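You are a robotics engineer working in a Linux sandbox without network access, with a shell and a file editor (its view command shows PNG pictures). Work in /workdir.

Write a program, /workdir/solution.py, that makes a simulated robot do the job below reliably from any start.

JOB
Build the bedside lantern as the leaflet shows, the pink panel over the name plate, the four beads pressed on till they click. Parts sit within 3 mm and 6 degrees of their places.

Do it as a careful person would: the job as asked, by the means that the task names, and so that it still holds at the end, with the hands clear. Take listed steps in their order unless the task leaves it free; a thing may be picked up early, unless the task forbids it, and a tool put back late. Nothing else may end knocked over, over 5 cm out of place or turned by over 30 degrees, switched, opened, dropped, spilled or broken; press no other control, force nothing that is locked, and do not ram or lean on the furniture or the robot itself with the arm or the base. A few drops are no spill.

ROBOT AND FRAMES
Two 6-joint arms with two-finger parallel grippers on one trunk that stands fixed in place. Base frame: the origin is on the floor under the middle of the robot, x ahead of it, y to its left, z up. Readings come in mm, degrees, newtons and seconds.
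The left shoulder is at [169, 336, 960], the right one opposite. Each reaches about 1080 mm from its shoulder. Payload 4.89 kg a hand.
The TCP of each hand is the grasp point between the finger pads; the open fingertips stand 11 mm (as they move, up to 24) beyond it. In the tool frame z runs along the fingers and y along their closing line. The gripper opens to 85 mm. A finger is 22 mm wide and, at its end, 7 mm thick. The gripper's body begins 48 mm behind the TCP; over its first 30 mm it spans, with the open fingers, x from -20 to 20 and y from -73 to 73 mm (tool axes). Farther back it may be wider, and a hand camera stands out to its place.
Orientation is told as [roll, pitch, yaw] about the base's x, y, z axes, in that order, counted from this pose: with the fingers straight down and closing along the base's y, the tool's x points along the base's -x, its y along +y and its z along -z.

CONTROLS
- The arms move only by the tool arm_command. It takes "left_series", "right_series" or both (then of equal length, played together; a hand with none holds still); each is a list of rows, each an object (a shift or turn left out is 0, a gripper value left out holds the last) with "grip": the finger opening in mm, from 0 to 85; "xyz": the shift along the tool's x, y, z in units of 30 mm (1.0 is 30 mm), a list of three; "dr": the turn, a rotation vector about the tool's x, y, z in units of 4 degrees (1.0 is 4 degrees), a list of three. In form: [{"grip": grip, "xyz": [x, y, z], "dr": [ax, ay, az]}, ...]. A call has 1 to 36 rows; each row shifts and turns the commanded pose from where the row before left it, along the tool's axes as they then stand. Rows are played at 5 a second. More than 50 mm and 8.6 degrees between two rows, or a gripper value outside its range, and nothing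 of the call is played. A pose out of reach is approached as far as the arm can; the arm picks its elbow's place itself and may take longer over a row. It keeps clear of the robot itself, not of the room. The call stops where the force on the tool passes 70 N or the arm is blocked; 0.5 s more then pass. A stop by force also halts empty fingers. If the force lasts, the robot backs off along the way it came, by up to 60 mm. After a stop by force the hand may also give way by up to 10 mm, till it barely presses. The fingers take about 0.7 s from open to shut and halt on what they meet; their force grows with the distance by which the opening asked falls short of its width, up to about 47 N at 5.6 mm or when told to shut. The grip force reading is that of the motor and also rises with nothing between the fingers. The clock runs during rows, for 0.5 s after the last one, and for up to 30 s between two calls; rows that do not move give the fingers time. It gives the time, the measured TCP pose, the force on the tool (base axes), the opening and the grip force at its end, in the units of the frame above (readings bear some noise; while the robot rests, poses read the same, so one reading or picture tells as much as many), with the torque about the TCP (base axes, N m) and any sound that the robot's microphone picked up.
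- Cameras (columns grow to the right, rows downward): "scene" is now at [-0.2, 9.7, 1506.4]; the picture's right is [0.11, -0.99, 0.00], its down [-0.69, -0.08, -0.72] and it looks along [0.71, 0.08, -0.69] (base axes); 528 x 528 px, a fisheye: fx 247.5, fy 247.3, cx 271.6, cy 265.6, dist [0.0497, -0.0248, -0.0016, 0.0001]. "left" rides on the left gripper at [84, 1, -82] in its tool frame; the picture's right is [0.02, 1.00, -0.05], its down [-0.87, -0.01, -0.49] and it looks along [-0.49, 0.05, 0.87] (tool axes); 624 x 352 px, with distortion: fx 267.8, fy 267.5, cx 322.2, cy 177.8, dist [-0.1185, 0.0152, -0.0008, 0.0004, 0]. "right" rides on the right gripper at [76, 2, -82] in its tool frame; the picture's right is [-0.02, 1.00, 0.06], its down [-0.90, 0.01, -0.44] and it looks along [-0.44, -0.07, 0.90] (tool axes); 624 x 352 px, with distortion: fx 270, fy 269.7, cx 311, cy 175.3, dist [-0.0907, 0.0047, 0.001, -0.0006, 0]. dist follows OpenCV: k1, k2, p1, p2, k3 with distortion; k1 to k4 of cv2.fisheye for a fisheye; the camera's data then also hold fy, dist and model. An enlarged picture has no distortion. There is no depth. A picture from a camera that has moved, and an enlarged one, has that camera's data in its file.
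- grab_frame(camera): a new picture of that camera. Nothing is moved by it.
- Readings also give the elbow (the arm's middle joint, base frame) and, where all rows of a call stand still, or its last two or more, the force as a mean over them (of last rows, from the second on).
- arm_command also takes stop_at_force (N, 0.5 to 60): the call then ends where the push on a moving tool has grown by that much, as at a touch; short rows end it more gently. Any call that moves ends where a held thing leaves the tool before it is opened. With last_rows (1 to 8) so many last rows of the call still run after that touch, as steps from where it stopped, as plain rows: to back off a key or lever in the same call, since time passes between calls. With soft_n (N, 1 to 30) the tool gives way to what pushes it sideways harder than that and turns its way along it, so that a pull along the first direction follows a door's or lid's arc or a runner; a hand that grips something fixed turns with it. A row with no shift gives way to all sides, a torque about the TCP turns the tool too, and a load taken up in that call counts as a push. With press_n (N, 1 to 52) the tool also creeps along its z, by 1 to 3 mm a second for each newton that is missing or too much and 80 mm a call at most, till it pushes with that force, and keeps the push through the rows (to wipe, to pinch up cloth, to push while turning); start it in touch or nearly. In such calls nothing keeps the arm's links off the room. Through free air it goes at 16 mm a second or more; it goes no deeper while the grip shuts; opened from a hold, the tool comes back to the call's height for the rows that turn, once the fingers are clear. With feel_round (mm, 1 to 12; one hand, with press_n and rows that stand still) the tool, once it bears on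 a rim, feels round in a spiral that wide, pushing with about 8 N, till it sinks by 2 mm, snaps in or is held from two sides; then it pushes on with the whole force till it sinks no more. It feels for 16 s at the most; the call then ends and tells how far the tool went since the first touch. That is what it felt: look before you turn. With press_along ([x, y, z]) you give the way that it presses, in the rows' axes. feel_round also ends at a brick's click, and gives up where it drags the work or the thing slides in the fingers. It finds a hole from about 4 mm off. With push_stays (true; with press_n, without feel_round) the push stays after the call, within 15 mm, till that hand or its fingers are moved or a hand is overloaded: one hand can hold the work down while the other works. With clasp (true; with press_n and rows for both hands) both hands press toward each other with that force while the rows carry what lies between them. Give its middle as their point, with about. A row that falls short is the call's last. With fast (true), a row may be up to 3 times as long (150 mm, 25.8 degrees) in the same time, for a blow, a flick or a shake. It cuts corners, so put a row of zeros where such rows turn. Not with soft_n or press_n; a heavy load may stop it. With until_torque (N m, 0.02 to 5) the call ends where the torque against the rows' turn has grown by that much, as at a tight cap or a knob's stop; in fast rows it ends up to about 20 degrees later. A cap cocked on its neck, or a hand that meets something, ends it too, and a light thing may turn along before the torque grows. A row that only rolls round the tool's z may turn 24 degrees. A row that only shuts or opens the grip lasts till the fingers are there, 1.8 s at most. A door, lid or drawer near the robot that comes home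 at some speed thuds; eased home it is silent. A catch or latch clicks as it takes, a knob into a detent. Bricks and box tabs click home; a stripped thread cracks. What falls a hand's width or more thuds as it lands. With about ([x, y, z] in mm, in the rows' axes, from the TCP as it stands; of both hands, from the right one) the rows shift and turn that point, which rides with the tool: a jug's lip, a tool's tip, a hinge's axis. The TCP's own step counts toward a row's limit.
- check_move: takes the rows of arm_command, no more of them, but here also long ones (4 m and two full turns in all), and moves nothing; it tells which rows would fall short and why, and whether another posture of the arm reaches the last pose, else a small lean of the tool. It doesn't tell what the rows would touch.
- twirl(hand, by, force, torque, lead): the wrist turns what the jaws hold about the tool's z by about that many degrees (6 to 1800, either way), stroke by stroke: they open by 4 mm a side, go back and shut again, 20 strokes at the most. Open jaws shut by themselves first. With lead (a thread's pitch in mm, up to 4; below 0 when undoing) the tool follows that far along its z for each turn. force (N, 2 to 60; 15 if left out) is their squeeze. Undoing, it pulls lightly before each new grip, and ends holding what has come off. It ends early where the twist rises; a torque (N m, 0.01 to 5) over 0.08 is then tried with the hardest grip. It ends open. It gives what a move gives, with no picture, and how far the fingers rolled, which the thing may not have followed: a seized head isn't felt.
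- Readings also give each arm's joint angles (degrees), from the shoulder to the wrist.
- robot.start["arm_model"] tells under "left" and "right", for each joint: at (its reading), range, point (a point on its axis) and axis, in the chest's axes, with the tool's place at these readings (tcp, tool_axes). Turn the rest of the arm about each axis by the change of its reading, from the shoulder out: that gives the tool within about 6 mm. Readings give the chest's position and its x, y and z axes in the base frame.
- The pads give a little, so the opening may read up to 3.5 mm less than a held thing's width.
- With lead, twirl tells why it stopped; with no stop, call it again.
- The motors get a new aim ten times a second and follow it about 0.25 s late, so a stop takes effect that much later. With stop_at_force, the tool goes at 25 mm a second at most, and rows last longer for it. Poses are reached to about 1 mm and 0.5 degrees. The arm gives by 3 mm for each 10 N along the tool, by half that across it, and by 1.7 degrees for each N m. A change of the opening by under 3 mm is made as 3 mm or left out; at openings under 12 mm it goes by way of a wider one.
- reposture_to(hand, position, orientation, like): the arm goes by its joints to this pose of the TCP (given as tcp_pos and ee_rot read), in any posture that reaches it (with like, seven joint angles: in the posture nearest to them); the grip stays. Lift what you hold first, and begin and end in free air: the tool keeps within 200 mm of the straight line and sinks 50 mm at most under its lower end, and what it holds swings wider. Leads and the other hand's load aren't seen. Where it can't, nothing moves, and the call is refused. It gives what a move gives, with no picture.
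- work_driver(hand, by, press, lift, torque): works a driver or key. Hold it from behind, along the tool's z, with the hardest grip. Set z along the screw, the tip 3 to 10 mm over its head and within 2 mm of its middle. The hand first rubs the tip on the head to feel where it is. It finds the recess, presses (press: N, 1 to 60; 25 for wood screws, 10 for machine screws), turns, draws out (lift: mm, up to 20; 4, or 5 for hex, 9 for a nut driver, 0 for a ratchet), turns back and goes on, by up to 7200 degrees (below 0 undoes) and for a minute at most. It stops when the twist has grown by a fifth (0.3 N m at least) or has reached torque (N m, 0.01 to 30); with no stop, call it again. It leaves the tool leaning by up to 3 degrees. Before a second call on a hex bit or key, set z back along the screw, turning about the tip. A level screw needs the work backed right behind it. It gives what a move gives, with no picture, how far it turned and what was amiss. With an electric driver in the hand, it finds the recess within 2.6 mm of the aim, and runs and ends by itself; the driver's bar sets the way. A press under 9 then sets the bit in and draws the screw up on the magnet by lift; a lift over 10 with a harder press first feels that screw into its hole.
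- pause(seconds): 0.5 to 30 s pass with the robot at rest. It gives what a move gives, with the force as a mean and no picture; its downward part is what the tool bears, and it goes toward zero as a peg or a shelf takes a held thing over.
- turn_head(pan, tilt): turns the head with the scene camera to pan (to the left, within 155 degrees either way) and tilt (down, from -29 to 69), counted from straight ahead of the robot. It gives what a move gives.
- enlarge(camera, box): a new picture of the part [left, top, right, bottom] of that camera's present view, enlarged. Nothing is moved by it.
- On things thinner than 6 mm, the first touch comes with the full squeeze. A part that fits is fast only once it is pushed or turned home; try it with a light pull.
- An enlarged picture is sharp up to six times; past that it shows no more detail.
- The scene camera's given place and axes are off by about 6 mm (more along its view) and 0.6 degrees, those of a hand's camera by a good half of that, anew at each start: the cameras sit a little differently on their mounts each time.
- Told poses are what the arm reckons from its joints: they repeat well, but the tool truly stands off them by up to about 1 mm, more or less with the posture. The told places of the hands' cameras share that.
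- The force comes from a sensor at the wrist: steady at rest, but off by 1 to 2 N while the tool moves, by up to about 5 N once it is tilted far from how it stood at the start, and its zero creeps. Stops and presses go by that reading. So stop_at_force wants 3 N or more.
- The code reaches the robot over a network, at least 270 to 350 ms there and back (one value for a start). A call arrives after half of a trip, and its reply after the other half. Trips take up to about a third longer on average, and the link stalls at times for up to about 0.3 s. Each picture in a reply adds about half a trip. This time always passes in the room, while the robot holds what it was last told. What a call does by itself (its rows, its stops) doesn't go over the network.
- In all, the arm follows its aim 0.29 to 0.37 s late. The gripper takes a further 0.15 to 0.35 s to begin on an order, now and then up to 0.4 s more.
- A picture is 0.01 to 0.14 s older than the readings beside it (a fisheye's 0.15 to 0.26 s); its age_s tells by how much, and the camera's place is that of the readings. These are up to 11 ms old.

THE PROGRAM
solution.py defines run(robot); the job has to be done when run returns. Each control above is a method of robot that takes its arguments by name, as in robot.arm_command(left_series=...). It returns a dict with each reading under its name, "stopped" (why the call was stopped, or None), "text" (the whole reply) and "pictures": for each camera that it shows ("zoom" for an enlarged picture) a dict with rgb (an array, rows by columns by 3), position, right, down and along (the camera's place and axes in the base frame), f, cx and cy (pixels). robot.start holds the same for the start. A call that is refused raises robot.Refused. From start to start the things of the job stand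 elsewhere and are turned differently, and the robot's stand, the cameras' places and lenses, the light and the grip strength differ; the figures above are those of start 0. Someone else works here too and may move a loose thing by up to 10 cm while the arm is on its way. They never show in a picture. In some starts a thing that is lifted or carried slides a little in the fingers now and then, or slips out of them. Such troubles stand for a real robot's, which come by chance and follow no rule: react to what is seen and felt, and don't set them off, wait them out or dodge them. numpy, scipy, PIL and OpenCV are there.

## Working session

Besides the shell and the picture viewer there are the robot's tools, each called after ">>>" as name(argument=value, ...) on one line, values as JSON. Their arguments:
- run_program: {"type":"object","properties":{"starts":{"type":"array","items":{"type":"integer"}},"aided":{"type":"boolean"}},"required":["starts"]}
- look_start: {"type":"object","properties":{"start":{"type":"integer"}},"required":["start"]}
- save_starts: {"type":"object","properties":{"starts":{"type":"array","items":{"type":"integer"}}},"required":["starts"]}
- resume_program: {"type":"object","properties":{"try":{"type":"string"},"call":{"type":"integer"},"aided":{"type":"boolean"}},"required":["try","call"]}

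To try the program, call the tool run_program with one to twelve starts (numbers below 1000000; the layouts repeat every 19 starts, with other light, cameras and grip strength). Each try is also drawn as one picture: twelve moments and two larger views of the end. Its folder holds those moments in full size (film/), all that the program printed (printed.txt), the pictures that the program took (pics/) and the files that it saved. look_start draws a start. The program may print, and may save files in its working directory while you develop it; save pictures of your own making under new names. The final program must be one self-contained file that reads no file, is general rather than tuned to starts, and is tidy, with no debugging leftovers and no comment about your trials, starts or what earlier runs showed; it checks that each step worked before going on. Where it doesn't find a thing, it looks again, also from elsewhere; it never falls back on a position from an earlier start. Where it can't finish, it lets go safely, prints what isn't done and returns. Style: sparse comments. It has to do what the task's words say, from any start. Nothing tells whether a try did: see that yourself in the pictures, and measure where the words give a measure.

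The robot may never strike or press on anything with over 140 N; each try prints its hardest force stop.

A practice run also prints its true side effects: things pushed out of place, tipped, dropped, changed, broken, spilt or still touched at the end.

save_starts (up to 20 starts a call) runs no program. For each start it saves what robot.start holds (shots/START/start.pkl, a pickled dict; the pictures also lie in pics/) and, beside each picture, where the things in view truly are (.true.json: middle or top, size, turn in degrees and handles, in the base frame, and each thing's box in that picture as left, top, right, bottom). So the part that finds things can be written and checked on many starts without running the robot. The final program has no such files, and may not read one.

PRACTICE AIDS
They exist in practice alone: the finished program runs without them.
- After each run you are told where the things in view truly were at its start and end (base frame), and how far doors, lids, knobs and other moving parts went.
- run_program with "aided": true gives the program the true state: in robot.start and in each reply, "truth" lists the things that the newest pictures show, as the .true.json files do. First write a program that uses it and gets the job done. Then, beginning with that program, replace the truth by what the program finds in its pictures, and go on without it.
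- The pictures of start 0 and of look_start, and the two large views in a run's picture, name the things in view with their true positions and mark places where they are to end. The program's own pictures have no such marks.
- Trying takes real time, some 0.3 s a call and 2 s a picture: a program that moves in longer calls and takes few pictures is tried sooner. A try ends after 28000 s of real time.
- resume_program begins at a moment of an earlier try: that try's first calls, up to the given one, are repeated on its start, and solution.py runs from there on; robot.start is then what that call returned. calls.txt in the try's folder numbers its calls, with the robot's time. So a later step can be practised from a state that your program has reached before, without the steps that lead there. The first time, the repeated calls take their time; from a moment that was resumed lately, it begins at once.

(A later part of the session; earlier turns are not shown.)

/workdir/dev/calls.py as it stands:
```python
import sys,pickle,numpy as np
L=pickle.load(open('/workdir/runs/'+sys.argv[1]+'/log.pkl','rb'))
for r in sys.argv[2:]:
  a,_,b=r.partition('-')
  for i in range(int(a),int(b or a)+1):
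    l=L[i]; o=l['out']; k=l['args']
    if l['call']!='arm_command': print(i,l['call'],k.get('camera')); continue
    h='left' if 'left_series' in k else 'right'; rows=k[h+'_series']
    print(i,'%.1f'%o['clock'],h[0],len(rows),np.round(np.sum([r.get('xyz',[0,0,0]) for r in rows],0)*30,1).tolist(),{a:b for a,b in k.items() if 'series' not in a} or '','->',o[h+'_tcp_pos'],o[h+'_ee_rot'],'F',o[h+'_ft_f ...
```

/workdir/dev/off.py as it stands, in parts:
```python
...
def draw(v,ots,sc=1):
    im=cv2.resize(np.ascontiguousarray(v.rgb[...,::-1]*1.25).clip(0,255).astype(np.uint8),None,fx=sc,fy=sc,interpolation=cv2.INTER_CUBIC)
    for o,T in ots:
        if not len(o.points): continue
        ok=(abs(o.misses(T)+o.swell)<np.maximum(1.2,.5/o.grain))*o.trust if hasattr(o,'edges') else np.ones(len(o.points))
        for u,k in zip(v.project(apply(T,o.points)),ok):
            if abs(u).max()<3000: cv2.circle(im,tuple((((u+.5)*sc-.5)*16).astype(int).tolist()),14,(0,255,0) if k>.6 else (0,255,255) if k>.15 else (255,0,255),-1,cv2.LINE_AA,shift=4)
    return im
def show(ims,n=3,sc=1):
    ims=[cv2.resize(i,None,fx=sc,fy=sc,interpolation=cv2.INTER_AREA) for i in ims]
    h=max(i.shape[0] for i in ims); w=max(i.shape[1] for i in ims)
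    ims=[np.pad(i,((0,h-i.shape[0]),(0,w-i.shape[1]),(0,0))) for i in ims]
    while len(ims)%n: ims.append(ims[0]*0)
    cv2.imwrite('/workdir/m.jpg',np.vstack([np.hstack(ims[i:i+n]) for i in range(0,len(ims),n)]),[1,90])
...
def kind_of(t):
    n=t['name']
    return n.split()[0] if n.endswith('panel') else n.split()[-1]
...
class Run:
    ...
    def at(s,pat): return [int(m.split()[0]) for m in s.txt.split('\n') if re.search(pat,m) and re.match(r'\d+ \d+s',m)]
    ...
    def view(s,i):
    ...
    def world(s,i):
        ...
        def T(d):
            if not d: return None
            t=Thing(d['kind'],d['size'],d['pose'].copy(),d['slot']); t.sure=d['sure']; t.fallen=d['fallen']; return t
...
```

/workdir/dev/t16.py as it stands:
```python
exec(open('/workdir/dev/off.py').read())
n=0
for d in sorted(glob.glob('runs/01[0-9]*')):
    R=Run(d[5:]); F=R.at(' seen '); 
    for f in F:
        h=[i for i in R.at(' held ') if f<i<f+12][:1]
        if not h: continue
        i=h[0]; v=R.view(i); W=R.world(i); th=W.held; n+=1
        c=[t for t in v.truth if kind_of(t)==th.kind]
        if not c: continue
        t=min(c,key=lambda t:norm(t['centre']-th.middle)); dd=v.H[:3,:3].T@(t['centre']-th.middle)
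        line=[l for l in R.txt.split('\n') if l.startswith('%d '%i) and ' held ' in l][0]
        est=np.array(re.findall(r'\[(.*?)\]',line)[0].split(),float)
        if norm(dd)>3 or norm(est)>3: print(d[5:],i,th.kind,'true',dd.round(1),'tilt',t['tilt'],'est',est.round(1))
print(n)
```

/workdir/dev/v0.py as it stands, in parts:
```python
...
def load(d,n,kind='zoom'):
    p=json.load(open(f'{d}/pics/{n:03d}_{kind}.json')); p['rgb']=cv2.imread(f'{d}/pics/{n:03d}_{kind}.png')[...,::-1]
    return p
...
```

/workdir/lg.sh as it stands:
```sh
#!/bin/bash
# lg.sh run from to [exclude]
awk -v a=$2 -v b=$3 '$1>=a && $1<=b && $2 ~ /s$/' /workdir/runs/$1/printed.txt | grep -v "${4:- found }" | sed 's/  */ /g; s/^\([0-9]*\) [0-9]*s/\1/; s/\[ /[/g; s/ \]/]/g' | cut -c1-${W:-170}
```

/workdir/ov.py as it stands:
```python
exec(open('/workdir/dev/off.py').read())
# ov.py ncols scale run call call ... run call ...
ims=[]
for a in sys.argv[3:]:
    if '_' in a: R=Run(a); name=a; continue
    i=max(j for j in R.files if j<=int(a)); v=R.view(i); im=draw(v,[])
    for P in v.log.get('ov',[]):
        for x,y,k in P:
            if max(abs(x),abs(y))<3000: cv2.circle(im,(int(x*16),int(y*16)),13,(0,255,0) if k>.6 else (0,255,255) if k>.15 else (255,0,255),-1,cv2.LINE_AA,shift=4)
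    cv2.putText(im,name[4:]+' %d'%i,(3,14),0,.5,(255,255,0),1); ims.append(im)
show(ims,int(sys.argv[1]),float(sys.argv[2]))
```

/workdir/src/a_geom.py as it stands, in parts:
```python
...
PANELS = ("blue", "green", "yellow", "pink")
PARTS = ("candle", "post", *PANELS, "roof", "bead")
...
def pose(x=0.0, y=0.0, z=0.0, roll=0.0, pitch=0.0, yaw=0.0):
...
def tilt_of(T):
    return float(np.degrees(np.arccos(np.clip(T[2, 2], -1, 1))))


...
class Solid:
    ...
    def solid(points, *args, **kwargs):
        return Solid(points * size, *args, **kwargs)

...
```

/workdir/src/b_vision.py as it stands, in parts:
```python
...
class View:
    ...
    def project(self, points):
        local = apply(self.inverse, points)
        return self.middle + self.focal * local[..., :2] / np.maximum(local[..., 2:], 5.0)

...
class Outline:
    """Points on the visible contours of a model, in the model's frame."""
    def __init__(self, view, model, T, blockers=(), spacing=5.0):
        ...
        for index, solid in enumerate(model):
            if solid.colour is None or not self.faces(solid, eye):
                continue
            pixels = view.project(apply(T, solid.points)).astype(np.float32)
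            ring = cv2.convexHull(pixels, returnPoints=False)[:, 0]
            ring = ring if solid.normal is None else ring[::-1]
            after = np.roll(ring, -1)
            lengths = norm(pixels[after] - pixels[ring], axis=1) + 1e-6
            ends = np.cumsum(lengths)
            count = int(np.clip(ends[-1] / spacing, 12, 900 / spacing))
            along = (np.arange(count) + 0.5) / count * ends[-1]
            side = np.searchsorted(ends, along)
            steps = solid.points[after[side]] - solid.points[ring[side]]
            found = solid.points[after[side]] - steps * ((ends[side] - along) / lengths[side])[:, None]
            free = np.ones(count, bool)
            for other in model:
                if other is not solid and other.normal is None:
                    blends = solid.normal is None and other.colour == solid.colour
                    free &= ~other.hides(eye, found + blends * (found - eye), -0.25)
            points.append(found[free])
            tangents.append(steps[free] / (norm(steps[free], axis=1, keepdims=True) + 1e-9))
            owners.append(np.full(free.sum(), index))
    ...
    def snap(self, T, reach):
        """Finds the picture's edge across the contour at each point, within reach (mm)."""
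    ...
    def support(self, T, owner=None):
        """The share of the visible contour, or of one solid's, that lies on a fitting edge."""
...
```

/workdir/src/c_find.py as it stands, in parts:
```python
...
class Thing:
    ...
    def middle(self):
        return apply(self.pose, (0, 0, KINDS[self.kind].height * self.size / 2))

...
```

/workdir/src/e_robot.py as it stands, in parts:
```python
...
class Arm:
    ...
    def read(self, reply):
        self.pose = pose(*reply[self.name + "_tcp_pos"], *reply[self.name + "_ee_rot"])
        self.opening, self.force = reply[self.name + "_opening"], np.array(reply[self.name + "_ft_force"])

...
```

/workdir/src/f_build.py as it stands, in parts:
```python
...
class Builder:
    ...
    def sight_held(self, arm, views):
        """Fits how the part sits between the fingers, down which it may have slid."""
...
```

```bash
cd /workdir && sed -i "s/R.at(' held ')/R.at(r's +held ')/; s/and ' held ' in l\]/and '  held ' in l]/" dev/t16.py && for r in runs/011_*; do echo $r; grep -A6 -E "fetch (blue|green|yellow|pink)" $r/printed.txt | grep -E "s +held " | sed 's/  */ /g' | cut -c1-130; done; ls runs
```

```text
runs/011_start28
187 402s held [-0.25 -0.23 -0.82] [-0.03 0.15 0.11] 1.04/1.04 | err [-0.45 -0.56 -0.31] tilt 0
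205 444s held [-0.81 -0.05 -0.99] [-0.01 0.51 -0.16] 1.08/1.08 | err [-0.03 -0.07 -0.57] tilt 0
224 490s held [-0.7 -0.01 -0.82] [0.02 0.45 0.05] 1.06/1.06 | err [ 0.05 0.09 -0.92] tilt 0
243 533s held [-0.15 -0.23 1.23] [-0. 0.17 0.07] 0.96/0.96 | err [-0.16 -0.28 2.24] tilt 0
runs/011_start3
168 387s held [-0.09 -0.43 0.09] [-0.08 0.04 0.09] 0.94/0.94 | err [ 0.55 -0.28 1.79] tilt 1
186 429s held [-0.19 -0.2 0.62] [-0.06 0.14 0. ] 1.01/1.01 | err [ 0.08 -0.45 2.03] tilt 1
205 473s held [-0.5 -0.08 -0.62] [-0.03 0.29 0.1 ] 0.98/0.98 | err [ 0.45 0.27 -0.28] tilt 0
223 515s held [-1.69 -0.22 -2.36] [-0.13 0.95 0.08] 0.92/0.92 | err [0.65 0. 4.25] tilt 0
runs/011_start57
223 494s held [-0.77 -0.46 0.15] [-0.11 0.5 0.15] 0.91/0.91 | err [ 1.21 -0.57 -0.12] tilt 1
243 539s held [ 0.32 -0.52 0.1 ] [-0.18 -0.18 0.1 ] 1.00/1.00 | err [ 0.31 -0.34 0.48] tilt 0
268 595s held [-1.06 0.12 -0.86] [ 0.06 0.72 -0. ] 0.97/0.97 | err [ 0.32 -0.25 0.06] tilt 0
289 646s held [-0.52 0.13 0.35] [-0.03 0.35 0.02] 1.03/1.03 | err [0.52 0.41 1.03] tilt 0
runs/011_start59
169 379s held [-0.56 0.02 -1.01] [-0.08 0.33 0.12] 1.02/1.02 | err [ 0.59 -0.2 0.86] tilt 0
189 424s held [-0.6 -0.24 -0.98] [-0.07 0.36 0.15] 1.03/1.03 | err [ 1.07 0.35 -0.15] tilt 0
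208 464s held [-0.71 -0.07 -0.33] [-0. 0.44 0.08] 1.05/1.05 | err [ 1.23 0.9 -0.22] tilt 0
228 512s held [-0.58 0.02 -1.24] [ 0.05 0.36 -0.25] 1.06/1.06 | err [ 0.62 -0.32 -1.22] tilt 0
runs/011_start62
174 399s held [-0.11 -0.1 0.61] [-0.01 0.09 -0.11] 0.86/0.86 | err [ 0.35 -0.21 0.71] tilt 0
194 443s held [0.14 0.34 0.66] [ 0.03 -0.03 -0.03] 1.03/1.03 | err [-0.91 -0.17 1.63] tilt 0
212 486s held [0.38 0.35 0.25] [ 0.04 -0.22 -0.04] 1.05/1.05 | err [ 0.06 -0.15 1.23] tilt 1
231 533s held [-0.38 -0.16 -0.1 ] [-0.02 0.22 -0.05] 0.82/0.82 | err [ 0.67 -0.4 -0.43] tilt 1
runs/011_start67
179 394s held [-1.15 -0.18 0.47] [-0.06 0.74 0.02] 0.94/0.94 | err [ 1.27 -0.73 2.17] tilt 0
197 435s held [-0.36 -0.24 -0.05] [-0.14 0.22 -0. ] 1.04/1.04 | err [ 0.54 -0.72 0.79] tilt 0
runs/011_start68
172 370s held [ 0.62 -0.55 -5.77] [ 0.07 -0.26 -0.2 ] 0.87/0.88 | err [-1.27 -0.14 -5.24] tilt 0
199 431s held [-0.06 -0.19 1.01] [-0.03 0.05 -0.14] 1.01/1.01 | err [-0.59 -0.35 1.56] tilt 1
runs/011_start7
163 363s held [-0.18 0.26 -0.15] [ 0.03 0.13 -0.04] 0.96/0.96 | err [-0.41 -0.01 -0.05] tilt 0
182 408s held [-0.54 -0.22 0.48] [-0.04 0.32 -0.08] 0.93/0.93 | err [ 0.18 -0.01 1.62] tilt 0
201 451s held [ -1.36 -0.79 -14.51] [ 0.13 0.72 -0.12] 0.79/0.87 | err [ 0. -6.26 -13.14] tilt 1
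225 510s held [-0.7 0.46 0.48] [ 0.11 0.46 -0.09] 0.92/0.92 | err [ 0.46 -0.03 0.95] tilt 0
229 523s says ['the left tool went since the first touch: [-1.0, -1.6, -4.9]', 'stopped in row 2 (left hand): it sank and bears ag
runs/011_start72
169 360s held [-0.55 0.32 0.29] [ 0.08 0.37 -0.05] 1.02/1.02 | err [ 0.06 -0.13 1.4 ] tilt 0
190 409s held [0.18 0.23 0.92] [ 0.06 -0.05 -0.05] 0.98/0.98 | err [-0.41 0.11 1.71] tilt 0
208 450s held [-0.27 0.44 0.22] [ 0.07 0.24 -0.07] 1.05/1.05 | err [-0.09 0.09 0.67] tilt 0
227 492s held [0.72 0.36 1.16] [ 0.07 -0.36 -0.06] 0.84/0.84 | err [-2.68 -9.59 2.4 ] tilt 0
runs/011_start74
168 364s held [ 0.82 -0.56 -11.16] [ 0.04 -0.37 -0.09] 0.89/0.91 | err [ -0.75 -1.77 -11.74] tilt 0
216 494s held [-0.66 -0.13 0.47] [0.04 0.43 0.05] 0.88/0.88 | err [-0.14 -0.84 -4.39] tilt 0
235 541s held [-0.18 -0.11 0.58] [-0.07 0.16 0.05] 0.99/0.99 | err [-0.71 0.08 0.76] tilt 1
254 583s held [-0.27 -0.26 0.39] [-0.05 0.19 0.06] 0.94/0.94 | err [-0.44 -0.72 -0.2 ] tilt 0
274 631s held [-0.18 0.31 -0.06] [0.08 0.12 0.05] 0.73/0.73 | err [ 0.22 -0.65 0.3 ] tilt 0
runs/011_start75
171 381s held [-0.1 -0.17 -0.43] [-0.01 0.07 -0.02] 0.82/0.82 | err [ 0.21 -0.08 1.33] tilt 0
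192 428s held [ 0.2 -0.42 0.61] [-0.07 -0.04 0.02] 1.03/1.03 | err [ 0.56 -0.21 1.73] tilt 0
212 474s held [-0.26 0.15 -0.64] [-0.02 0.08 -0.03] 1.02/1.02 | err [ 0.02 -0.36 0.53] tilt 0
230 516s held [-0.46 -0.07 -0.24] [-0.06 0.26 -0.04] 1.06/1.06 | err [0.62 0.26 1.54] tilt 0
runs/011_start8
161 351s held [-1.15 -0.35 -1.27] [-0.15 0.76 0.35] 0.97/0.97 | err [ 0.62 0.31 -0.53] tilt 1
180 395s held [-0.29 -0.25 -2.13] [-0.02 0.06 0.28] 0.97/0.97 | err [ 0.51 -0.64 -1.68] tilt 0
200 440s held [-0.1 0.06 -0.79] [-0.05 0.08 0.19] 1.07/1.07 | err [-0.44 0.47 0.99] tilt 1
218 483s held [ 0.05 -0.23 -26.7 ] [-0.09 -0.12 -0.04] 0.64/1.00 | err [-0.12 -0.63 -0.32] tilt 0
002_start0
003_start1
003_start19
003_start26
003_start5
004_start4
005_start4
006_start20
006_start21
006_start22
006_start23
006_start24
006_start25
006_start27
006_start28
006_start38
006_start45
007_start0
007_start1
007_start6
008_start1
008_start12
008_start13
008_start14
008_start16
008_start6
009_start13
010_start3
010_start7
010_start8
011_start28
011_start3
011_start57
011_start59
011_start62
011_start67
011_start68
011_start7
011_start72
011_start74
011_start75
011_start8
```

```bash
cd /workdir && ./lg.sh 011_start57 0 80 ; python3 dev/calls.py 011_start57 56-75
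```

```text
6 base [900. 30. 740.] 1.04 [0.96 0.41 -3.72 0.01] 0.9798109202374825 0.7429984711311959
8 leaflet (7.2126994, (('blue', 2), ('green', 3), ('yellow', 1), ('pink', 0))) 6.218575
19 adjust left [2.71 -2.03 -0.] [-0.33 0.28 -0.51] [899.36 33.81 738.39] 1.0596 [0.97 0.99 0.94 1.]
21 rise 0.0194773667675463
22 adjust left [2.76 -2.14 0.09] [-0.34 0.28 -0.57] [899.35 33.86 738.41] 1.0593 [0.97 0.99 0.94 1.]
22 plate [(-0.06092174, 180), (-0.024096422, 90), (0.25, 0), (0.7894115, 270)]
24 adjust scene [-1.62 3.74 -12.71] [0.06 -0.02 -0.29] [899.35 33.86 738.41] 1.0593 [0.98]
26 leaflet (7.190463, (('blue', 2), ('green', 3), ('yellow', 1), ('pink', 0))) 6.1559525
28 shift [-140. -20. 0.]
41 adjust left [2.66 -2.24 0.09] [-0.25 0.29 -0.55] [762.08 11.86 736.63] 1.0640 [0.98 0.98 0.93 0.91]
43 rise 1.6639851201899774
52 adjust left [2.75 -1.74 -0.6] [-0.26 0.28 -0.57] [761.88 12.23 738.29] 1.0611 [0.97 0.98 0.92 0.91 0.93 0.85 0.96 0.89]
52 plate [(-0.07732677, 90), (-0.06287892, 180), (0.021552518, 270), (0.8068916, 0)]
62 adjust right [-0.38 -0.71 0.] [0.18 0.21 0.16] [761.47 11.76 737.35] 1.0618 [0.95 0.99 0.94 0.94]
64 rise 1.3357724928331436
73 adjust right [-0.34 0.01 -1.78] [0.18 0.19 0.19] [761.48 11.77 738.69] 1.0637 [0.94 0.99 0.94 0.94 0. 0.01 0. 0.01]
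73 SETBACK the base isn't where it was seen
78 base [834. 24. 737.35] 1.04 [-1.79 0.76 1.39 0.02] 0.9754840802622231 0.6926080832878748
80 leaflet (7.1734815, (('blue', 2), ('green', 3), ('yellow', 1), ('pink', 0))) 6.094987
56 enlarge right
57 138.1 r 13 [-22.7, -38.7, 74.8]  -> [730.6, 27.0, 953.6] [0.2, -0.2, -26.2] F [0.2, -0.6, -0.5] op 0.0 
58 enlarge right
59 142.2 r 13 [17.6, -68.0, -75.0]  -> [730.2, -50.5, 1028.1] [-0.1, 0.1, 63.4] F [0.7, -0.1, -0.7] op 0.0 
60 enlarge right
61 146.4 r 14 [-26.4, -65.5, 75.1]  -> [793.1, -4.1, 953.2] [0.2, 0.3, 154.0] F [-0.2, 0.4, -0.7] op 0.0 
62 enlarge right
63 152.4 r 21 [-13.5, 25.0, 144.9]  -> [761.8, 12.6, 808.9] [-0.1, 0.0, 22.6] F [-0.1, 0.4, 0.3] op 0.0 
64 155.0 r 13 [-0.0, 0.1, 34.0] {'stop_at_force': 4} -> [761.8, 12.7, 791.6] [0.0, 0.0, 22.6] F [0.6, 0.0, 0.6] op 0.0 stopped in row 9 (
65 156.6 r 3 [0.0, 0.0, -40.0]  -> [760.8, 12.6, 831.1] [-0.1, -0.2, 22.6] F [0.0, 0.3, -1.3] op 0.0 
66 161.2 r 18 [0.7, -0.9, -3.0]  -> [762.1, 11.9, 835.0] [0.0, -0.2, 153.4] F [0.4, 0.3, -0.6] op 0.0 
67 enlarge right
68 165.3 r 13 [-0.3, 0.8, 1.0]  -> [761.3, 11.9, 833.8] [0.0, -0.3, 63.8] F [-0.5, 0.5, -0.7] op 0.0 
69 enlarge right
70 169.5 r 14 [0.0, 0.0, 0.0]  -> [761.5, 11.9, 833.3] [0.4, -0.1, -26.7] F [0.5, -0.2, -0.5] op 0.0 
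71 enlarge right
72 173.5 r 13 [-0.0, -0.0, 0.0]  -> [761.4, 11.4, 833.3] [-0.1, -0.2, -116.7] F [0.1, -0.4, -0.9] op 0.0 
73 enlarge right
74 179.2 r 19 [-424.5, -443.9, -275.2]  -> [398.7, -560.1, 1108.8] [-0.1, 0.0, -30.4] F [0.1, 0.2, -0.2] op 0.0 
75 turn_head None
```

```bash
cd /workdir && python3 - <<'E'
import pickle,numpy as np
L=pickle.load(open('runs/011_start57/log.pkl','rb'))
for i,l in enumerate(L):
    o=l['out']
    if o.get('stopped'): print(i,{a:b for a,b in l['args'].items() if 'series' not in a},o['stopped'][:150])
E
ls runs/011_start57; grep -v "^$" runs/011_start57/printed.txt | tail -3 | cut -c1-400
```

```text
21 {'stop_at_force': 4} stopped in row 9 (left hand): the force on the tool changed by as much as was asked; the commanded pose now lies on the row's line, as far along as th
30 {'stop_at_force': 4} stopped in row 9 (left hand): the force on the tool changed by as much as was asked; the commanded pose now lies on the row's line, as far along as th
43 {'stop_at_force': 4} stopped in row 8 (left hand): the force on the tool changed by as much as was asked; the commanded pose now lies on the row's line, as far along as th
64 {'stop_at_force': 4} stopped in row 9 (right hand): the force on the tool changed by as much as was asked; the commanded pose now lies on the row's line, as far along as t
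88 {'stop_at_force': 4} stopped in row 9 (left hand): the force on the tool changed by as much as was asked; the commanded pose now lies on the row's line, as far along as th
102 {'stop_at_force': 4} stopped in row 10 (right hand): the force on the tool changed by as much as was asked; the commanded pose now lies on the row's line, as far along as 
128 {'stop_at_force': 8} stopped in row 4 (right hand): the force on the tool changed by as much as was asked; the commanded pose now lies on the row's line, as far along as t
148 {'stop_at_force': 8} stopped in row 11 (right hand): the force on the tool changed by as much as was asked; the commanded pose now lies on the row's line, as far along as 
168 {'stop_at_force': 8} stopped in row 11 (right hand): the force on the tool changed by as much as was asked; the commanded pose now lies on the row's line, as far along as 
187 {'stop_at_force': 8} stopped in row 11 (right hand): the force on the tool changed by as much as was asked; the commanded pose now lies on the row's line, as far along as 
207 {'stop_at_force': 8} stopped in row 10 (right hand): the force on the tool changed by as much as was asked; the commanded pose now lies on the row's line, as far along as 
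228 {'stop_at_force': 8} stopped in row 8 (left hand): the force on the tool changed by as much as was asked; the commanded pose now lies on the row's line, as far along as th
250 {'stop_at_force': 8} stopped in row 7 (left hand): the force on the tool changed by as much as was asked; the commanded pose now lies on the row's line, as far along as th
275 {'stop_at_force': 8} stopped in row 9 (right hand): the force on the tool changed by as much as was asked; the commanded pose now lies on the row's line, as far along as t
294 {'stop_at_force': 8} stopped in row 7 (left hand): the force on the tool changed by as much as was asked; the commanded pose now lies on the row's line, as far along as th
312 {'stop_at_force': 8} stopped in row 11 (left hand): the force on the tool changed by as much as was asked; the commanded pose now lies on the row's line, as far along as t
330 {'stop_at_force': 8} stopped in row 8 (right hand): the force on the tool changed by as much as was asked; the commanded pose now lies on the row's line, as far along as t
335 {'stop_at_force': 25} stopped in row 15 (right hand): the force on the tool changed by as much as was asked; the commanded pose now lies on the row's line, as far along as 
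336 {'stop_at_force': 42} stopped in row 17 (right hand): the force on the tool passed its limit at 70 N (the readings are from after the stop); the commanded pose is now the m
352 {'stop_at_force': 8} stopped in row 7 (right hand): the force on the tool changed by as much as was asked; the commanded pose now lies on the row's line, as far along as t
358 {'stop_at_force': 25} stopped in row 14 (right hand): the force on the tool changed by as much as was asked; the commanded pose now lies on the row's line, as far along as 
359 {'stop_at_force': 42} stopped in row 16 (right hand): the force on the tool changed by as much as was asked; the commanded pose now lies on the row's line, as far along as 
375 {'stop_at_force': 8} stopped in row 7 (right hand): the force on the tool changed by as much as was asked; the commanded pose now lies on the row's line, as far along as t
381 {'stop_at_force': 25} stopped in row 14 (right hand): the force on the tool changed by as much as was asked; the commanded pose now lies on the row's line, as far along as 
382 {'stop_at_force': 42} stopped in row 14 (right hand): the force on the tool changed by as much as was asked; the commanded pose now lies on the row's line, as far along as 
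383 {'stop_at_force': 56} stopped in row 19 (right hand): the force on the tool changed by as much as was asked; the commanded pose now lies on the row's line, as far along as 
398 {'stop_at_force': 8} stopped in row 7 (right hand): the force on the tool changed by as much as was asked; the commanded pose now lies on the row's line, as far along as t
404 {'stop_at_force': 25} stopped in row 14 (right hand): the force on the tool changed by as much as was asked; the commanded pose now lies on the row's line, as far along as 
405 {'stop_at_force': 42} stopped in row 15 (right hand): the force on the tool changed by as much as was asked; the commanded pose now lies on the row's line, as far along as 
406 {'stop_at_force': 56} stopped in row 19 (right hand): the force on the tool changed by as much as was asked; the commanded pose now lies on the row's line, as far along as 
calls.txt
film
film.png
log.pkl
pics
printed.txt
solution.py
409 926s END []
The lantern is built.
73 SETBACK the base isn't where it was seen; 409 END [] cpu 76
```

```bash
cd /workdir && ./lg.sh 011_start28 0 60 | head -40;  ./lg.sh 011_start28 312 335; echo; ./lg.sh 011_start3 236 262
```

```text
6 base [630. 18. 740.] 0.96 [-0.37 1.59 -3.99 -0.01] 0.9880765526229319 0.8512706827176245
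8 leaflet (7.2175193, (('green', 2), ('blue', 3), ('yellow', 1), ('pink', 0))) 6.4146934
18 adjust left [1.28 -0.49 0.] [-0.15 -0.06 -0.06] [611.12 19.18 750.06] 0.9301 [0.99 0.98 0.97 0.92]
20 SETBACK the base wasn't felt
25 base [696. 42. 750.06] 0.96 [2.6 -0.93 2.38 -0.02] 0.9859936146037062 0.8171166249683925
27 leaflet (7.229153, (('green', 2), ('blue', 3), ('yellow', 1), ('pink', 0))) 6.3126764
37 adjust left [0.8 -0.25 -0.] [-0.11 0.02 -0.01] [689. 42.02 750.11] 0.9301 [0.98 0.98 0.98 0.91]
39 rise 0.7112141213760879
48 adjust left [0.85 0.16 -2.59] [-0.1 0. 0.02] [688.76 42.02 750.82] 0.9351 [0.98 0.98 0.99 0.92 0.87 0.97 0.96 0.97]
48 plate [(-0.09227912, 180), (-0.06384691, 90), (-0.05707275, 270), (0.82525456, 0)]
49 adjust scene [-0.75 2.09 -6.71] [-0.27 0.08 0.43] [688.76 42.02 750.82] 0.9351 [0.99]
51 leaflet (7.221627, (('green', 2), ('blue', 3), ('yellow', 1), ('pink', 0))) 6.407994
313 says ['heard: snap']
313 pressed 25 1 short 0.5 [-0.4 0.4 2.6]
315 lantern 0.86 [-0.39 -0.19 0.11 0. 0. -0.01] ba0.3/0.99 po0.1/0.79 po0.1/0.74 ro0.5/0.76 be1.0/0.81 be1.0/1.00
315 placed [0.19 -0.28 0.] tilt 0.0 | err [0.49 0.07 -0.14] tilt 0
315 fetch bead left cost 34 [678.22 289.09 754.56] yaw 0 lean 0/0
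319 seen [679.02 289.14 753.37] [0. 0. 0.] 1.00 | err [1.02 0.14 -0.03] tilt 0
325 held [-0.01 0.1 -0.07] [0.01 -0. -0.] 0.96/0.96 | err [0.36 -1.34 -0.7] tilt 0
325 lantern 0.32 [-0.61 -0.17 -0. 0. 0. -0.1] po0.2/0.14
325 LANTERN LOST
327 lantern 0.90 [-0.09 -0.11 0.06 0. 0. -0.01] po0.2/0.24 po0.2/0.45 ro0.9/1.00 be1.0/0.95 be1.0/0.86
329 held [0.02 0.12 0.19] [0.01 -0.07 0.] 0.93/0.93 | err [1.11 -0.75 -0.12] tilt 0
329 lantern 0.43 [-0.31 -0.27 0.01 0. 0. 0.08] po0.2/0.32
332 aimed [0.03 0.02 15.03] | err [-0.05 -0.14 0.36] tilt 0
334 inserted short 1.0 [0. 0.5 0.8]
335 lantern 0.84 [0.05 0.32 0.23 0. 0. 0.08] po0.2/0.58 ro0.4/0.92 be0.4/0.78 be0.7/1.00

237 seen [570.82 -112.93 744.68] [-0.09 -0.01 0.] 0.98 | err [-0.18 0.1 0.64] tilt 0
242 held [0.04 0.21 -0.2] [0.05 -0.28 0.] 0.97/0.97 | err [0.44 0.38 0.24] tilt 0
242 lantern 0.80 [-0.59 0.99 -0.02 0. 0. -0.17] po0.5/0.73 po0.7/0.72 gr0.4/1.00
245 aimed [0.26 -0.22 23.06] | err [-0.14 -0.82 0.16] tilt 0
247 inserted short -0.1 [-0.3 -0.6 0.3]
248 lantern 0.36 [-0.28 -0.47 -0. 0. 0. -0.07] po0.2/0.13 po0.2/0.57
248 RETRY roof -0.1
251 held [0.03 -0.24 0.67] [-0.06 -0.19 -0.05] 0.97/0.97 | err [0.11 -0.22 0.51] tilt 0
251 lantern 0.85 [0.01 -0.15 -0.04 0. 0. 0.13] po0.6/0.82 po0.7/0.79 gr0.4/0.97
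253 aimed [-0.26 -0.05 22.95] | err [-0.02 -0.74 0.14] tilt 0
255 inserted short 0.3 [-0.2 -0.1 1.1]
256 lantern 0.49 [0.38 -0.3 0.01 0. 0. -0.2] po0.2/0.47 po0.2/0.52
259 lantern 0.88 [-0.08 0.01 0.09 0. 0. 0.18] po0.3/0.58 po0.3/0.51 ro0.8/0.97
259 placed [0.08 0.18 0.] tilt 0.0 | err [-0.13 -0.36 0.09] tilt 0
259 fetch bead left cost 14 [424.27 328.32 744.82] yaw 60 lean 0/0
```

```bash
cd /workdir && ./lg.sh 011_start57 328 410 | grep -E "pressed|says|placed"; python3 dev/calls.py 011_start57 334-338 381-384; for r in runs/011_*; do echo -n "$r: "; grep -E "s +pressed " $r/printed.txt | awk '$5>0{printf "%s(%s) ", $4,$7}'; echo; done; python3 ov.py 2 0.9 011_start3 248 256 011_start28 325 329
```

```text
335 pressed 25 0 short 2.2 [-0.6 -0.1 2.4]
336 says ['heard: snap', 'stops so far: 1, the hardest at 70 N', 'stopped in row 17 (right hand): the force on the tool passed its limit at 70 N (the readings are from af
336 pressed 42 1 short 0.9 [-1. 0.6 3.2]
337 says ['stops so far: 1, the hardest at 70 N']
338 placed [0.48 0.45 0.] tilt 0.0 | err [1.17 -0.01 -0.34] tilt 0
339 says ['stops so far: 1, the hardest at 70 N']
341 says ['stops so far: 1, the hardest at 70 N']
343 says ['stops so far: 1, the hardest at 70 N']
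344 says ['stops so far: 1, the hardest at 70 N']
345 says ['stops so far: 1, the hardest at 70 N']
346 says ['stops so far: 1, the hardest at 70 N']
347 says ['stops so far: 1, the hardest at 70 N']
349 says ['stops so far: 1, the hardest at 70 N']
350 says ['stops so far: 1, the hardest at 70 N']
351 says ['stops so far: 1, the hardest at 70 N']
352 says ['stops so far: 1, the hardest at 70 N']
354 says ['stops so far: 1, the hardest at 70 N']
355 says ['stops so far: 1, the hardest at 70 N']
356 says ['stops so far: 1, the hardest at 70 N']
357 says ['stops so far: 1, the hardest at 70 N']
358 says ['stops so far: 1, the hardest at 70 N']
358 pressed 25 0 short 1.9 [-0.2 -0.4 2.8]
359 says ['heard: snap', 'stops so far: 1, the hardest at 70 N']
359 pressed 42 1 short 0.8 [-0.5 -0.4 3.]
360 says ['stops so far: 1, the hardest at 70 N']
361 placed [0.06 0.37 0.] tilt 0.0 | err [0.28 -0.37 -0.36] tilt 0
362 says ['stops so far: 1, the hardest at 70 N']
364 says ['stops so far: 1, the hardest at 70 N']
366 says ['stops so far: 1, the hardest at 70 N']
367 says ['stops so far: 1, the hardest at 70 N']
368 says ['stops so far: 1, the hardest at 70 N']
369 says ['stops so far: 1, the hardest at 70 N']
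370 says ['stops so far: 1, the hardest at 70 N']
372 says ['stops so far: 1, the hardest at 70 N']
373 says ['stops so far: 1, the hardest at 70 N']
374 says ['stops so far: 1, the hardest at 70 N']
375 says ['stops so far: 1, the hardest at 70 N']
377 says ['stops so far: 1, the hardest at 70 N']
378 says ['stops so far: 1, the hardest at 70 N']
379 says ['stops so far: 1, the hardest at 70 N']
380 says ['stops so far: 1, the hardest at 70 N']
381 says ['stops so far: 1, the hardest at 70 N']
381 pressed 25 0 short 2.0 [-0.6 -0.4 1.5]
382 says ['stops so far: 1, the hardest at 70 N']
382 pressed 42 0 short 2.0 [-0.9 -0.3 3.1]
383 says ['heard: snap', 'stops so far: 1, the hardest at 70 N']
383 pressed 56 1 short 0.9 [-1.2 -0.7 4.9]
384 says ['stops so far: 1, the hardest at 70 N']
385 placed [-0.01 0.11 0.] tilt 0.0 | err [-0.13 0.28 -0.43] tilt 0
386 says ['stops so far: 1, the hardest at 70 N']
388 says ['stops so far: 1, the hardest at 70 N']
390 says ['stops so far: 1, the hardest at 70 N']
391 says ['stops so far: 1, the hardest at 70 N']
392 says ['stops so far: 1, the hardest at 70 N']
393 says ['stops so far: 1, the hardest at 70 N']
395 says ['stops so far: 1, the hardest at 70 N']
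396 says ['stops so far: 1, the hardest at 70 N']
397 says ['stops so far: 1, the hardest at 70 N']
398 says ['stops so far: 1, the hardest at 70 N']
400 says ['stops so far: 1, the hardest at 70 N']
401 says ['stops so far: 1, the hardest at 70 N']
402 says ['stops so far: 1, the hardest at 70 N']
403 says ['stops so far: 1, the hardest at 70 N']
404 says ['stops so far: 1, the hardest at 70 N']
404 pressed 25 0 short 1.8 [0. -0.8 2.2]
405 says ['stops so far: 1, the hardest at 70 N']
405 pressed 42 0 short 1.9 [-0.3 -0.4 3.3]
406 says ['heard: snap', 'stops so far: 1, the hardest at 70 N']
406 pressed 56 1 short 0.8 [-0.7 -0.7 5.8]
407 says ['stops so far: 1, the hardest at 70 N']
408 placed [0.19 0.21 0.] tilt 0.0 | err [-0.37 0.26 -0.35] tilt 0
409 says ['stops so far: 1, the hardest at 70 N']
334 748.6 r 5 [4.7, -1.2, 31.7]  -> [830.1, 29.0, 949.9] [0.0, -7.8, 21.7] F [-0.1, -0.3, -0.7] op 0.0 
335 752.5 r 23 [5.7, -0.0, 41.6] {'stop_at_force': 25} -> [830.3, 29.0, 941.6] [0.2, -8.3, 21.6] F [-0.6, -0.1, 2.4] op 0.0 stopped in row 15 
336 756.6 r 19 [4.9, -0.1, 33.6] {'stop_at_force': 42} -> [830.8, 29.0, 940.3] [0.1, -9.4, 21.7] F [-1.0, 0.6, 3.2] op 0.0 stopped in row 17 
337 758.2 r 3 [-6.5, 0.1, -39.5]  -> [830.8, 29.1, 978.5] [0.0, -9.4, 21.7] F [-0.7, -0.5, -1.4] op 0.0 
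338 enlarge right
381 858.1 r 23 [0.1, 0.0, 42.0] {'stop_at_force': 25} -> [696.8, -11.4, 941.5] [0.0, -0.7, 16.8] F [-0.6, -0.4, 1.5] op 0.0 stopped in row 14 
382 861.7 r 19 [0.4, 0.0, 34.0] {'stop_at_force': 42} -> [697.2, -11.2, 941.5] [0.3, -0.9, 16.8] F [-0.9, -0.3, 3.1] op 0.0 stopped in row 14 
383 866.2 r 19 [0.5, -0.2, 34.0] {'stop_at_force': 56} -> [698.7, -11.0, 940.4] [0.0, -1.5, 16.8] F [-1.2, -0.7, 4.9] op 0.0 stopped in row 19 
384 867.8 r 3 [-1.0, 0.0, -40.0]  -> [699.0, -11.0, 978.9] [0.0, -1.5, 16.8] F [0.3, 0.1, -0.8] op 0.0 
runs/011_start28: 25(0.7) 25(0.5) 25(0.2) 25(0.7) 
runs/011_start3: 25(1.0) 25(0.7) 25(1.0) 25(0.9) 
runs/011_start57: 42(0.9) 42(0.8) 56(0.9) 56(0.8) 
runs/011_start59: 42(0.6) 42(0.3) 42(0.5) 42(0.4) 
runs/011_start62: 25(0.5) 25(0.9) 25(0.6) 25(0.5) 
runs/011_start67: 
runs/011_start68: 
runs/011_start7: 
runs/011_start72: 
runs/011_start74: 25(0.8) 25(0.9) 25(1.0) 
runs/011_start75: 25(1.1) 25(0.4) 25(0.6) 25(0.3) 
runs/011_start8: 25(0.3) 25(0.2) 25(0.4) 25(0.3) 
```

View /workdir/m.jpg

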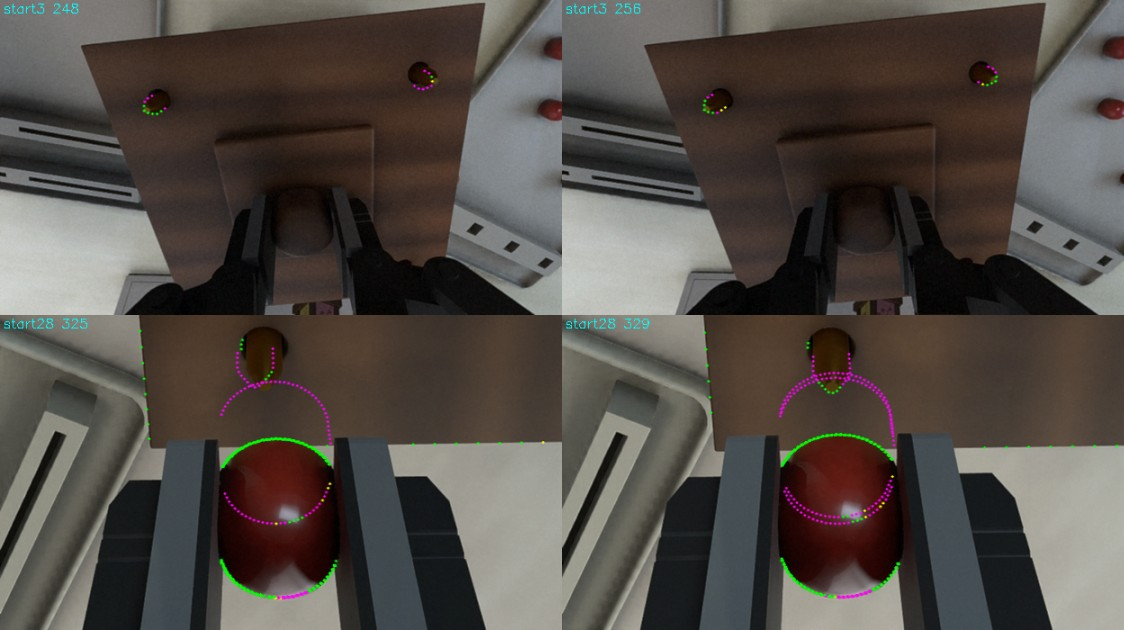

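```bash
cd /workdir && cp -r src src_011 && cat > dev/t18.py <<'E'
exec(open('/workdir/dev/off.py').read())
def trace(*a,**k): pass
kinds=sys.argv[1].split(',') if len(sys.argv)>1 else PARTS
class A: pass
E={}
for d in sorted(glob.glob('runs/01[1-9]*')):
    R=Run(d[5:])
    H=R.at(r's +held ')
    for f in R.at(r's +seen '):
        h=[i for i in H if f<i<f+12][:1]
        if not h: continue
        i=h[0]; W=R.world(i); th=W.held
        if th.kind not in kinds: continue
        vs=[R.view(i-1),R.view(i)] if th.kind=='post' else [R.view(i)]; v=vs[0]
        c=[t for t in v.truth if kind_of(t)==th.kind]
        if not c: continue
        t=min(c,key=lambda t:norm(t['centre']-th.middle)); d0=v.H[:3,:3].T@(t['centre']-th.middle)
        b=Builder.__new__(Builder); b.world=W; b.in_hand=W.in_hand; a=A(); a.pose=v.H
        b.sight_held(a,vs)
        d1=v.H[:3,:3].T@(t['centre']-th.middle)
        E.setdefault('panel' if th.kind in PANELS else th.kind,[]).append(np.r_[d0,d1])
        if norm(d0)>3 or norm(d1)>3: print(d[5:],i,th.kind,'before',d0.round(1),'tilt',t['tilt'],'after',d1.round(1))
for k,e in E.items(): e=np.array(e); print(k,len(e),'median',np.median(e,0),'mad',np.median(abs(e-np.median(e,0)),0)*1.48)
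E
time python3 dev/t18.py blue,green,yellow,pink,post
```

```text
011_start28 166 post before [-0.  -0.4 -3.7] tilt 0 after [-0.2 -0.5 -0.9]
011_start3 223 pink before [-0.4  0.5 -6.6] tilt 0 after [ 0.3  0.6 -4.2]
011_start57 144 post before [-0.  -1.2 -6.6] tilt 1 after [-0.1 -1.2 -0.8]
011_start67 149 post before [ 0.6 -0.8 -7.5] tilt 0 after [ 0.9 -0.3 -5.7]
011_start68 172 blue before [-0.1  0.5 -0.5] tilt 0 after [-0.5  1.2  5.2]
011_start7 201 yellow before [-6.8  0.5 -1.4] tilt 1 after [-6.2  1.4 13.1]
011_start72 227 pink before [-9.6 -0.3 -1.2] tilt 0 after [-9.9 -0.6 -2.4]
011_start74 168 blue before [-1.4 -0.1  0.6] tilt 0 after [-1.9  0.5 11.7]
011_start74 216 blue before [-1.1 -0.2  4.9] tilt 0 after [-0.9 -0.   4.4]
011_start75 109 post before [ 0.3 -0.5 -3.3] tilt 0 after [ 0.5 -0.5 -2. ]
011_start75 127 post before [  1.6   0.1 -23.1] tilt 1 after [ 2.  -0.2 -4.1]
011_start8 103 post before [  0.4  -0.2 -20.8] tilt 0 after [ 0.3 -0.5 -0.6]
011_start8 218 pink before [  0.6  -0.1 -26.4] tilt 0 after [0.6 0.1 0.3]
post 48 median [-0.02 -0.12 -0.98  0.03 -0.21 -0.73] mad [0.55 0.45 1.19 0.6  0.43 0.85]
panel 45 median [-0.29  0.02 -0.68 -0.17  0.06 -0.67] mad [0.84 0.4  0.72 0.68 0.53 1.39]
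real	0m32.969s
user	0m32.919s
sys	0m0.196s
```

```bash
cd /workdir && python3 - <<'E'
p='src/b_vision.py'; s=open(p).read()
s=s.replace("""            ends = np.cumsum(lengths)
            count = int(np.clip(ends[-1] / spacing, 12, 900 / spacing))
""","""            count = int(np.clip(lengths.sum() / spacing, 12, 900 / spacing))
            shares = lengths ** (EXPO if len(solid.points) == 8 else 1)
            ends = np.cumsum(shares)
""").replace("((ends[side] - along) / lengths[side])","((ends[side] - along) / shares[side])")
open(p,'w').write(s)
E
for e in 0.5 0.3; do (echo "EXPO=$e"; cat dev/t18.py) > /tmp/t_$e.py; python3 /tmp/t_$e.py blue,green,yellow,pink,post > /tmp/o_$e.txt & done; wait; cat /tmp/o_0.5.txt /tmp/o_0.3.txt
```

```text
011_start28 166 post before [-0.  -0.4 -3.7] tilt 0 after [-0.3 -0.5 -0.8]
011_start3 223 pink before [-0.4  0.5 -6.6] tilt 0 after [ 0.4  0.6 -4.2]
011_start57 144 post before [-0.  -1.2 -6.6] tilt 1 after [-0.1 -1.2 -0.9]
011_start57 243 green before [ 0.3  0.1 -0.4] tilt 0 after [-0.7  0.3  7. ]
011_start67 149 post before [ 0.6 -0.8 -7.5] tilt 0 after [ 0.6 -0.3 -2.2]
011_start68 172 blue before [-0.1  0.5 -0.5] tilt 0 after [-0.5  1.1  5.6]
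011_start7 201 yellow before [-6.8  0.5 -1.4] tilt 1 after [-6.   1.2  8.7]
011_start72 227 pink before [-9.6 -0.3 -1.2] tilt 0 after [-9.9 -0.6 -2.5]
011_start74 107 post before [-1.2 -0.2  0. ] tilt 0 after [-0.6 -0.3 -4.8]
011_start74 168 blue before [-1.4 -0.1  0.6] tilt 0 after [-1.6  0.4  8.6]
011_start74 216 blue before [-1.1 -0.2  4.9] tilt 0 after [-0.9 -0.   4.5]
011_start75 109 post before [ 0.3 -0.5 -3.3] tilt 0 after [ 0.5 -0.5 -2. ]
011_start75 127 post before [  1.6   0.1 -23.1] tilt 1 after [ 2.  -0.2 -4.1]
011_start8 103 post before [  0.4  -0.2 -20.8] tilt 0 after [ 0.4 -0.5 -0.8]
011_start8 218 pink before [  0.6  -0.1 -26.4] tilt 0 after [-0.1  0.2  5.7]
post 48 median [-0.02 -0.12 -0.98 -0.   -0.21 -0.78] mad [0.55 0.45 1.19 0.61 0.42 0.75]
panel 45 median [-0.29  0.02 -0.68 -0.15  0.06 -0.6 ] mad [0.84 0.4  0.72 0.65 0.38 1.31]
011_start28 166 post before [-0.  -0.4 -3.7] tilt 0 after [-0.3 -0.5 -0.8]
011_start3 223 pink before [-0.4  0.5 -6.6] tilt 0 after [ 0.4  0.6 -4.2]
011_start57 144 post before [-0.  -1.2 -6.6] tilt 1 after [-0.  -1.2 -1. ]
011_start57 243 green before [ 0.3  0.1 -0.4] tilt 0 after [-0.7  0.3  7.1]
011_start67 149 post before [ 0.6 -0.8 -7.5] tilt 0 after [ 0.2 -0.3 -1.6]
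011_start7 201 yellow before [-6.8  0.5 -1.4] tilt 1 after [-4.7  1.3 13.6]
011_start72 227 pink before [-9.6 -0.3 -1.2] tilt 0 after [-9.9 -0.6 -2.5]
011_start74 107 post before [-1.2 -0.2  0. ] tilt 0 after [-0.6 -0.3 -4.9]
011_start74 168 blue before [-1.4 -0.1  0.6] tilt 0 after [-1.6  0.4  8.7]
011_start74 216 blue before [-1.1 -0.2  4.9] tilt 0 after [-0.9 -0.   4.3]
011_start75 109 post before [ 0.3 -0.5 -3.3] tilt 0 after [ 0.5 -0.5 -1.9]
011_start75 127 post before [  1.6   0.1 -23.1] tilt 1 after [ 2.  -0.2 -4.1]
011_start8 103 post before [  0.4  -0.2 -20.8] tilt 0 after [-0.1 -0.5 -0. ]
011_start8 218 pink before [  0.6  -0.1 -26.4] tilt 0 after [-0.1  0.2  5.6]
post 48 median [-0.02 -0.12 -0.98 -0.01 -0.21 -0.72] mad [0.55 0.45 1.19 0.56 0.44 0.85]
panel 45 median [-0.29  0.02 -0.68 -0.13  0.05 -0.53] mad [0.84 0.4  0.72 0.63 0.42 1.34]
```

```bash
cd /workdir && cat > /tmp/v.py <<'E'
EXPO=0.3
exec(open('/workdir/dev/off.py').read())
ims=[]
for d,i in (('011_start57',243),('011_start74',168),('011_start74',216),('011_start3',223),('011_start8',218),('011_start68',172)):
    R=Run(d); v=R.view(i); W=R.world(i); th=W.held
    t=[t for t in v.truth if kind_of(t)==th.kind][0]
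    T=pose(z=t['centre'][2]-th.middle[2])@th.pose
    o=Outline(v,th.model,T); o.snap(T,0.6); print(d,i,o.visible,o.support(T),(inv(v.H)@v.pose)[:3,3],v.focal, tilt_of(v.H))
    im=draw(v,[(o,T)],2); c=int(v.project(th.middle)[0])*2
    ims.append(im[:,c-100:c+100])
show(ims,6,1)
E
python3 /tmp/v.py
```

```text
011_start57 243 0.6394557823129252 0.8410174231579963 [-85.3   -2.14  83.18] 330.5 0.19999999999981224
011_start74 168 0.6460176991150443 0.7377146229352036 [-82.93   3.74  87.19] 282.5 0.3000000000005263
011_start74 216 0.6186440677966102 0.7293651152963507 [-83.     3.74  87.39] 283.7 0.2236067069308983
011_start3 223 0.6206896551724138 0.775536011490557 [-76.99   3.91  81.47] 288.8 0.19999999999981224
011_start8 218 0.6082474226804123 0.8983050847457628 [-72.99   4.33  78.9 ] 308.7 0.19999999999981224
011_start68 172 0.5714285714285714 0.7154746101134353 [-82.23   4.86  89.31] 341.0 0.10000000000019954
```

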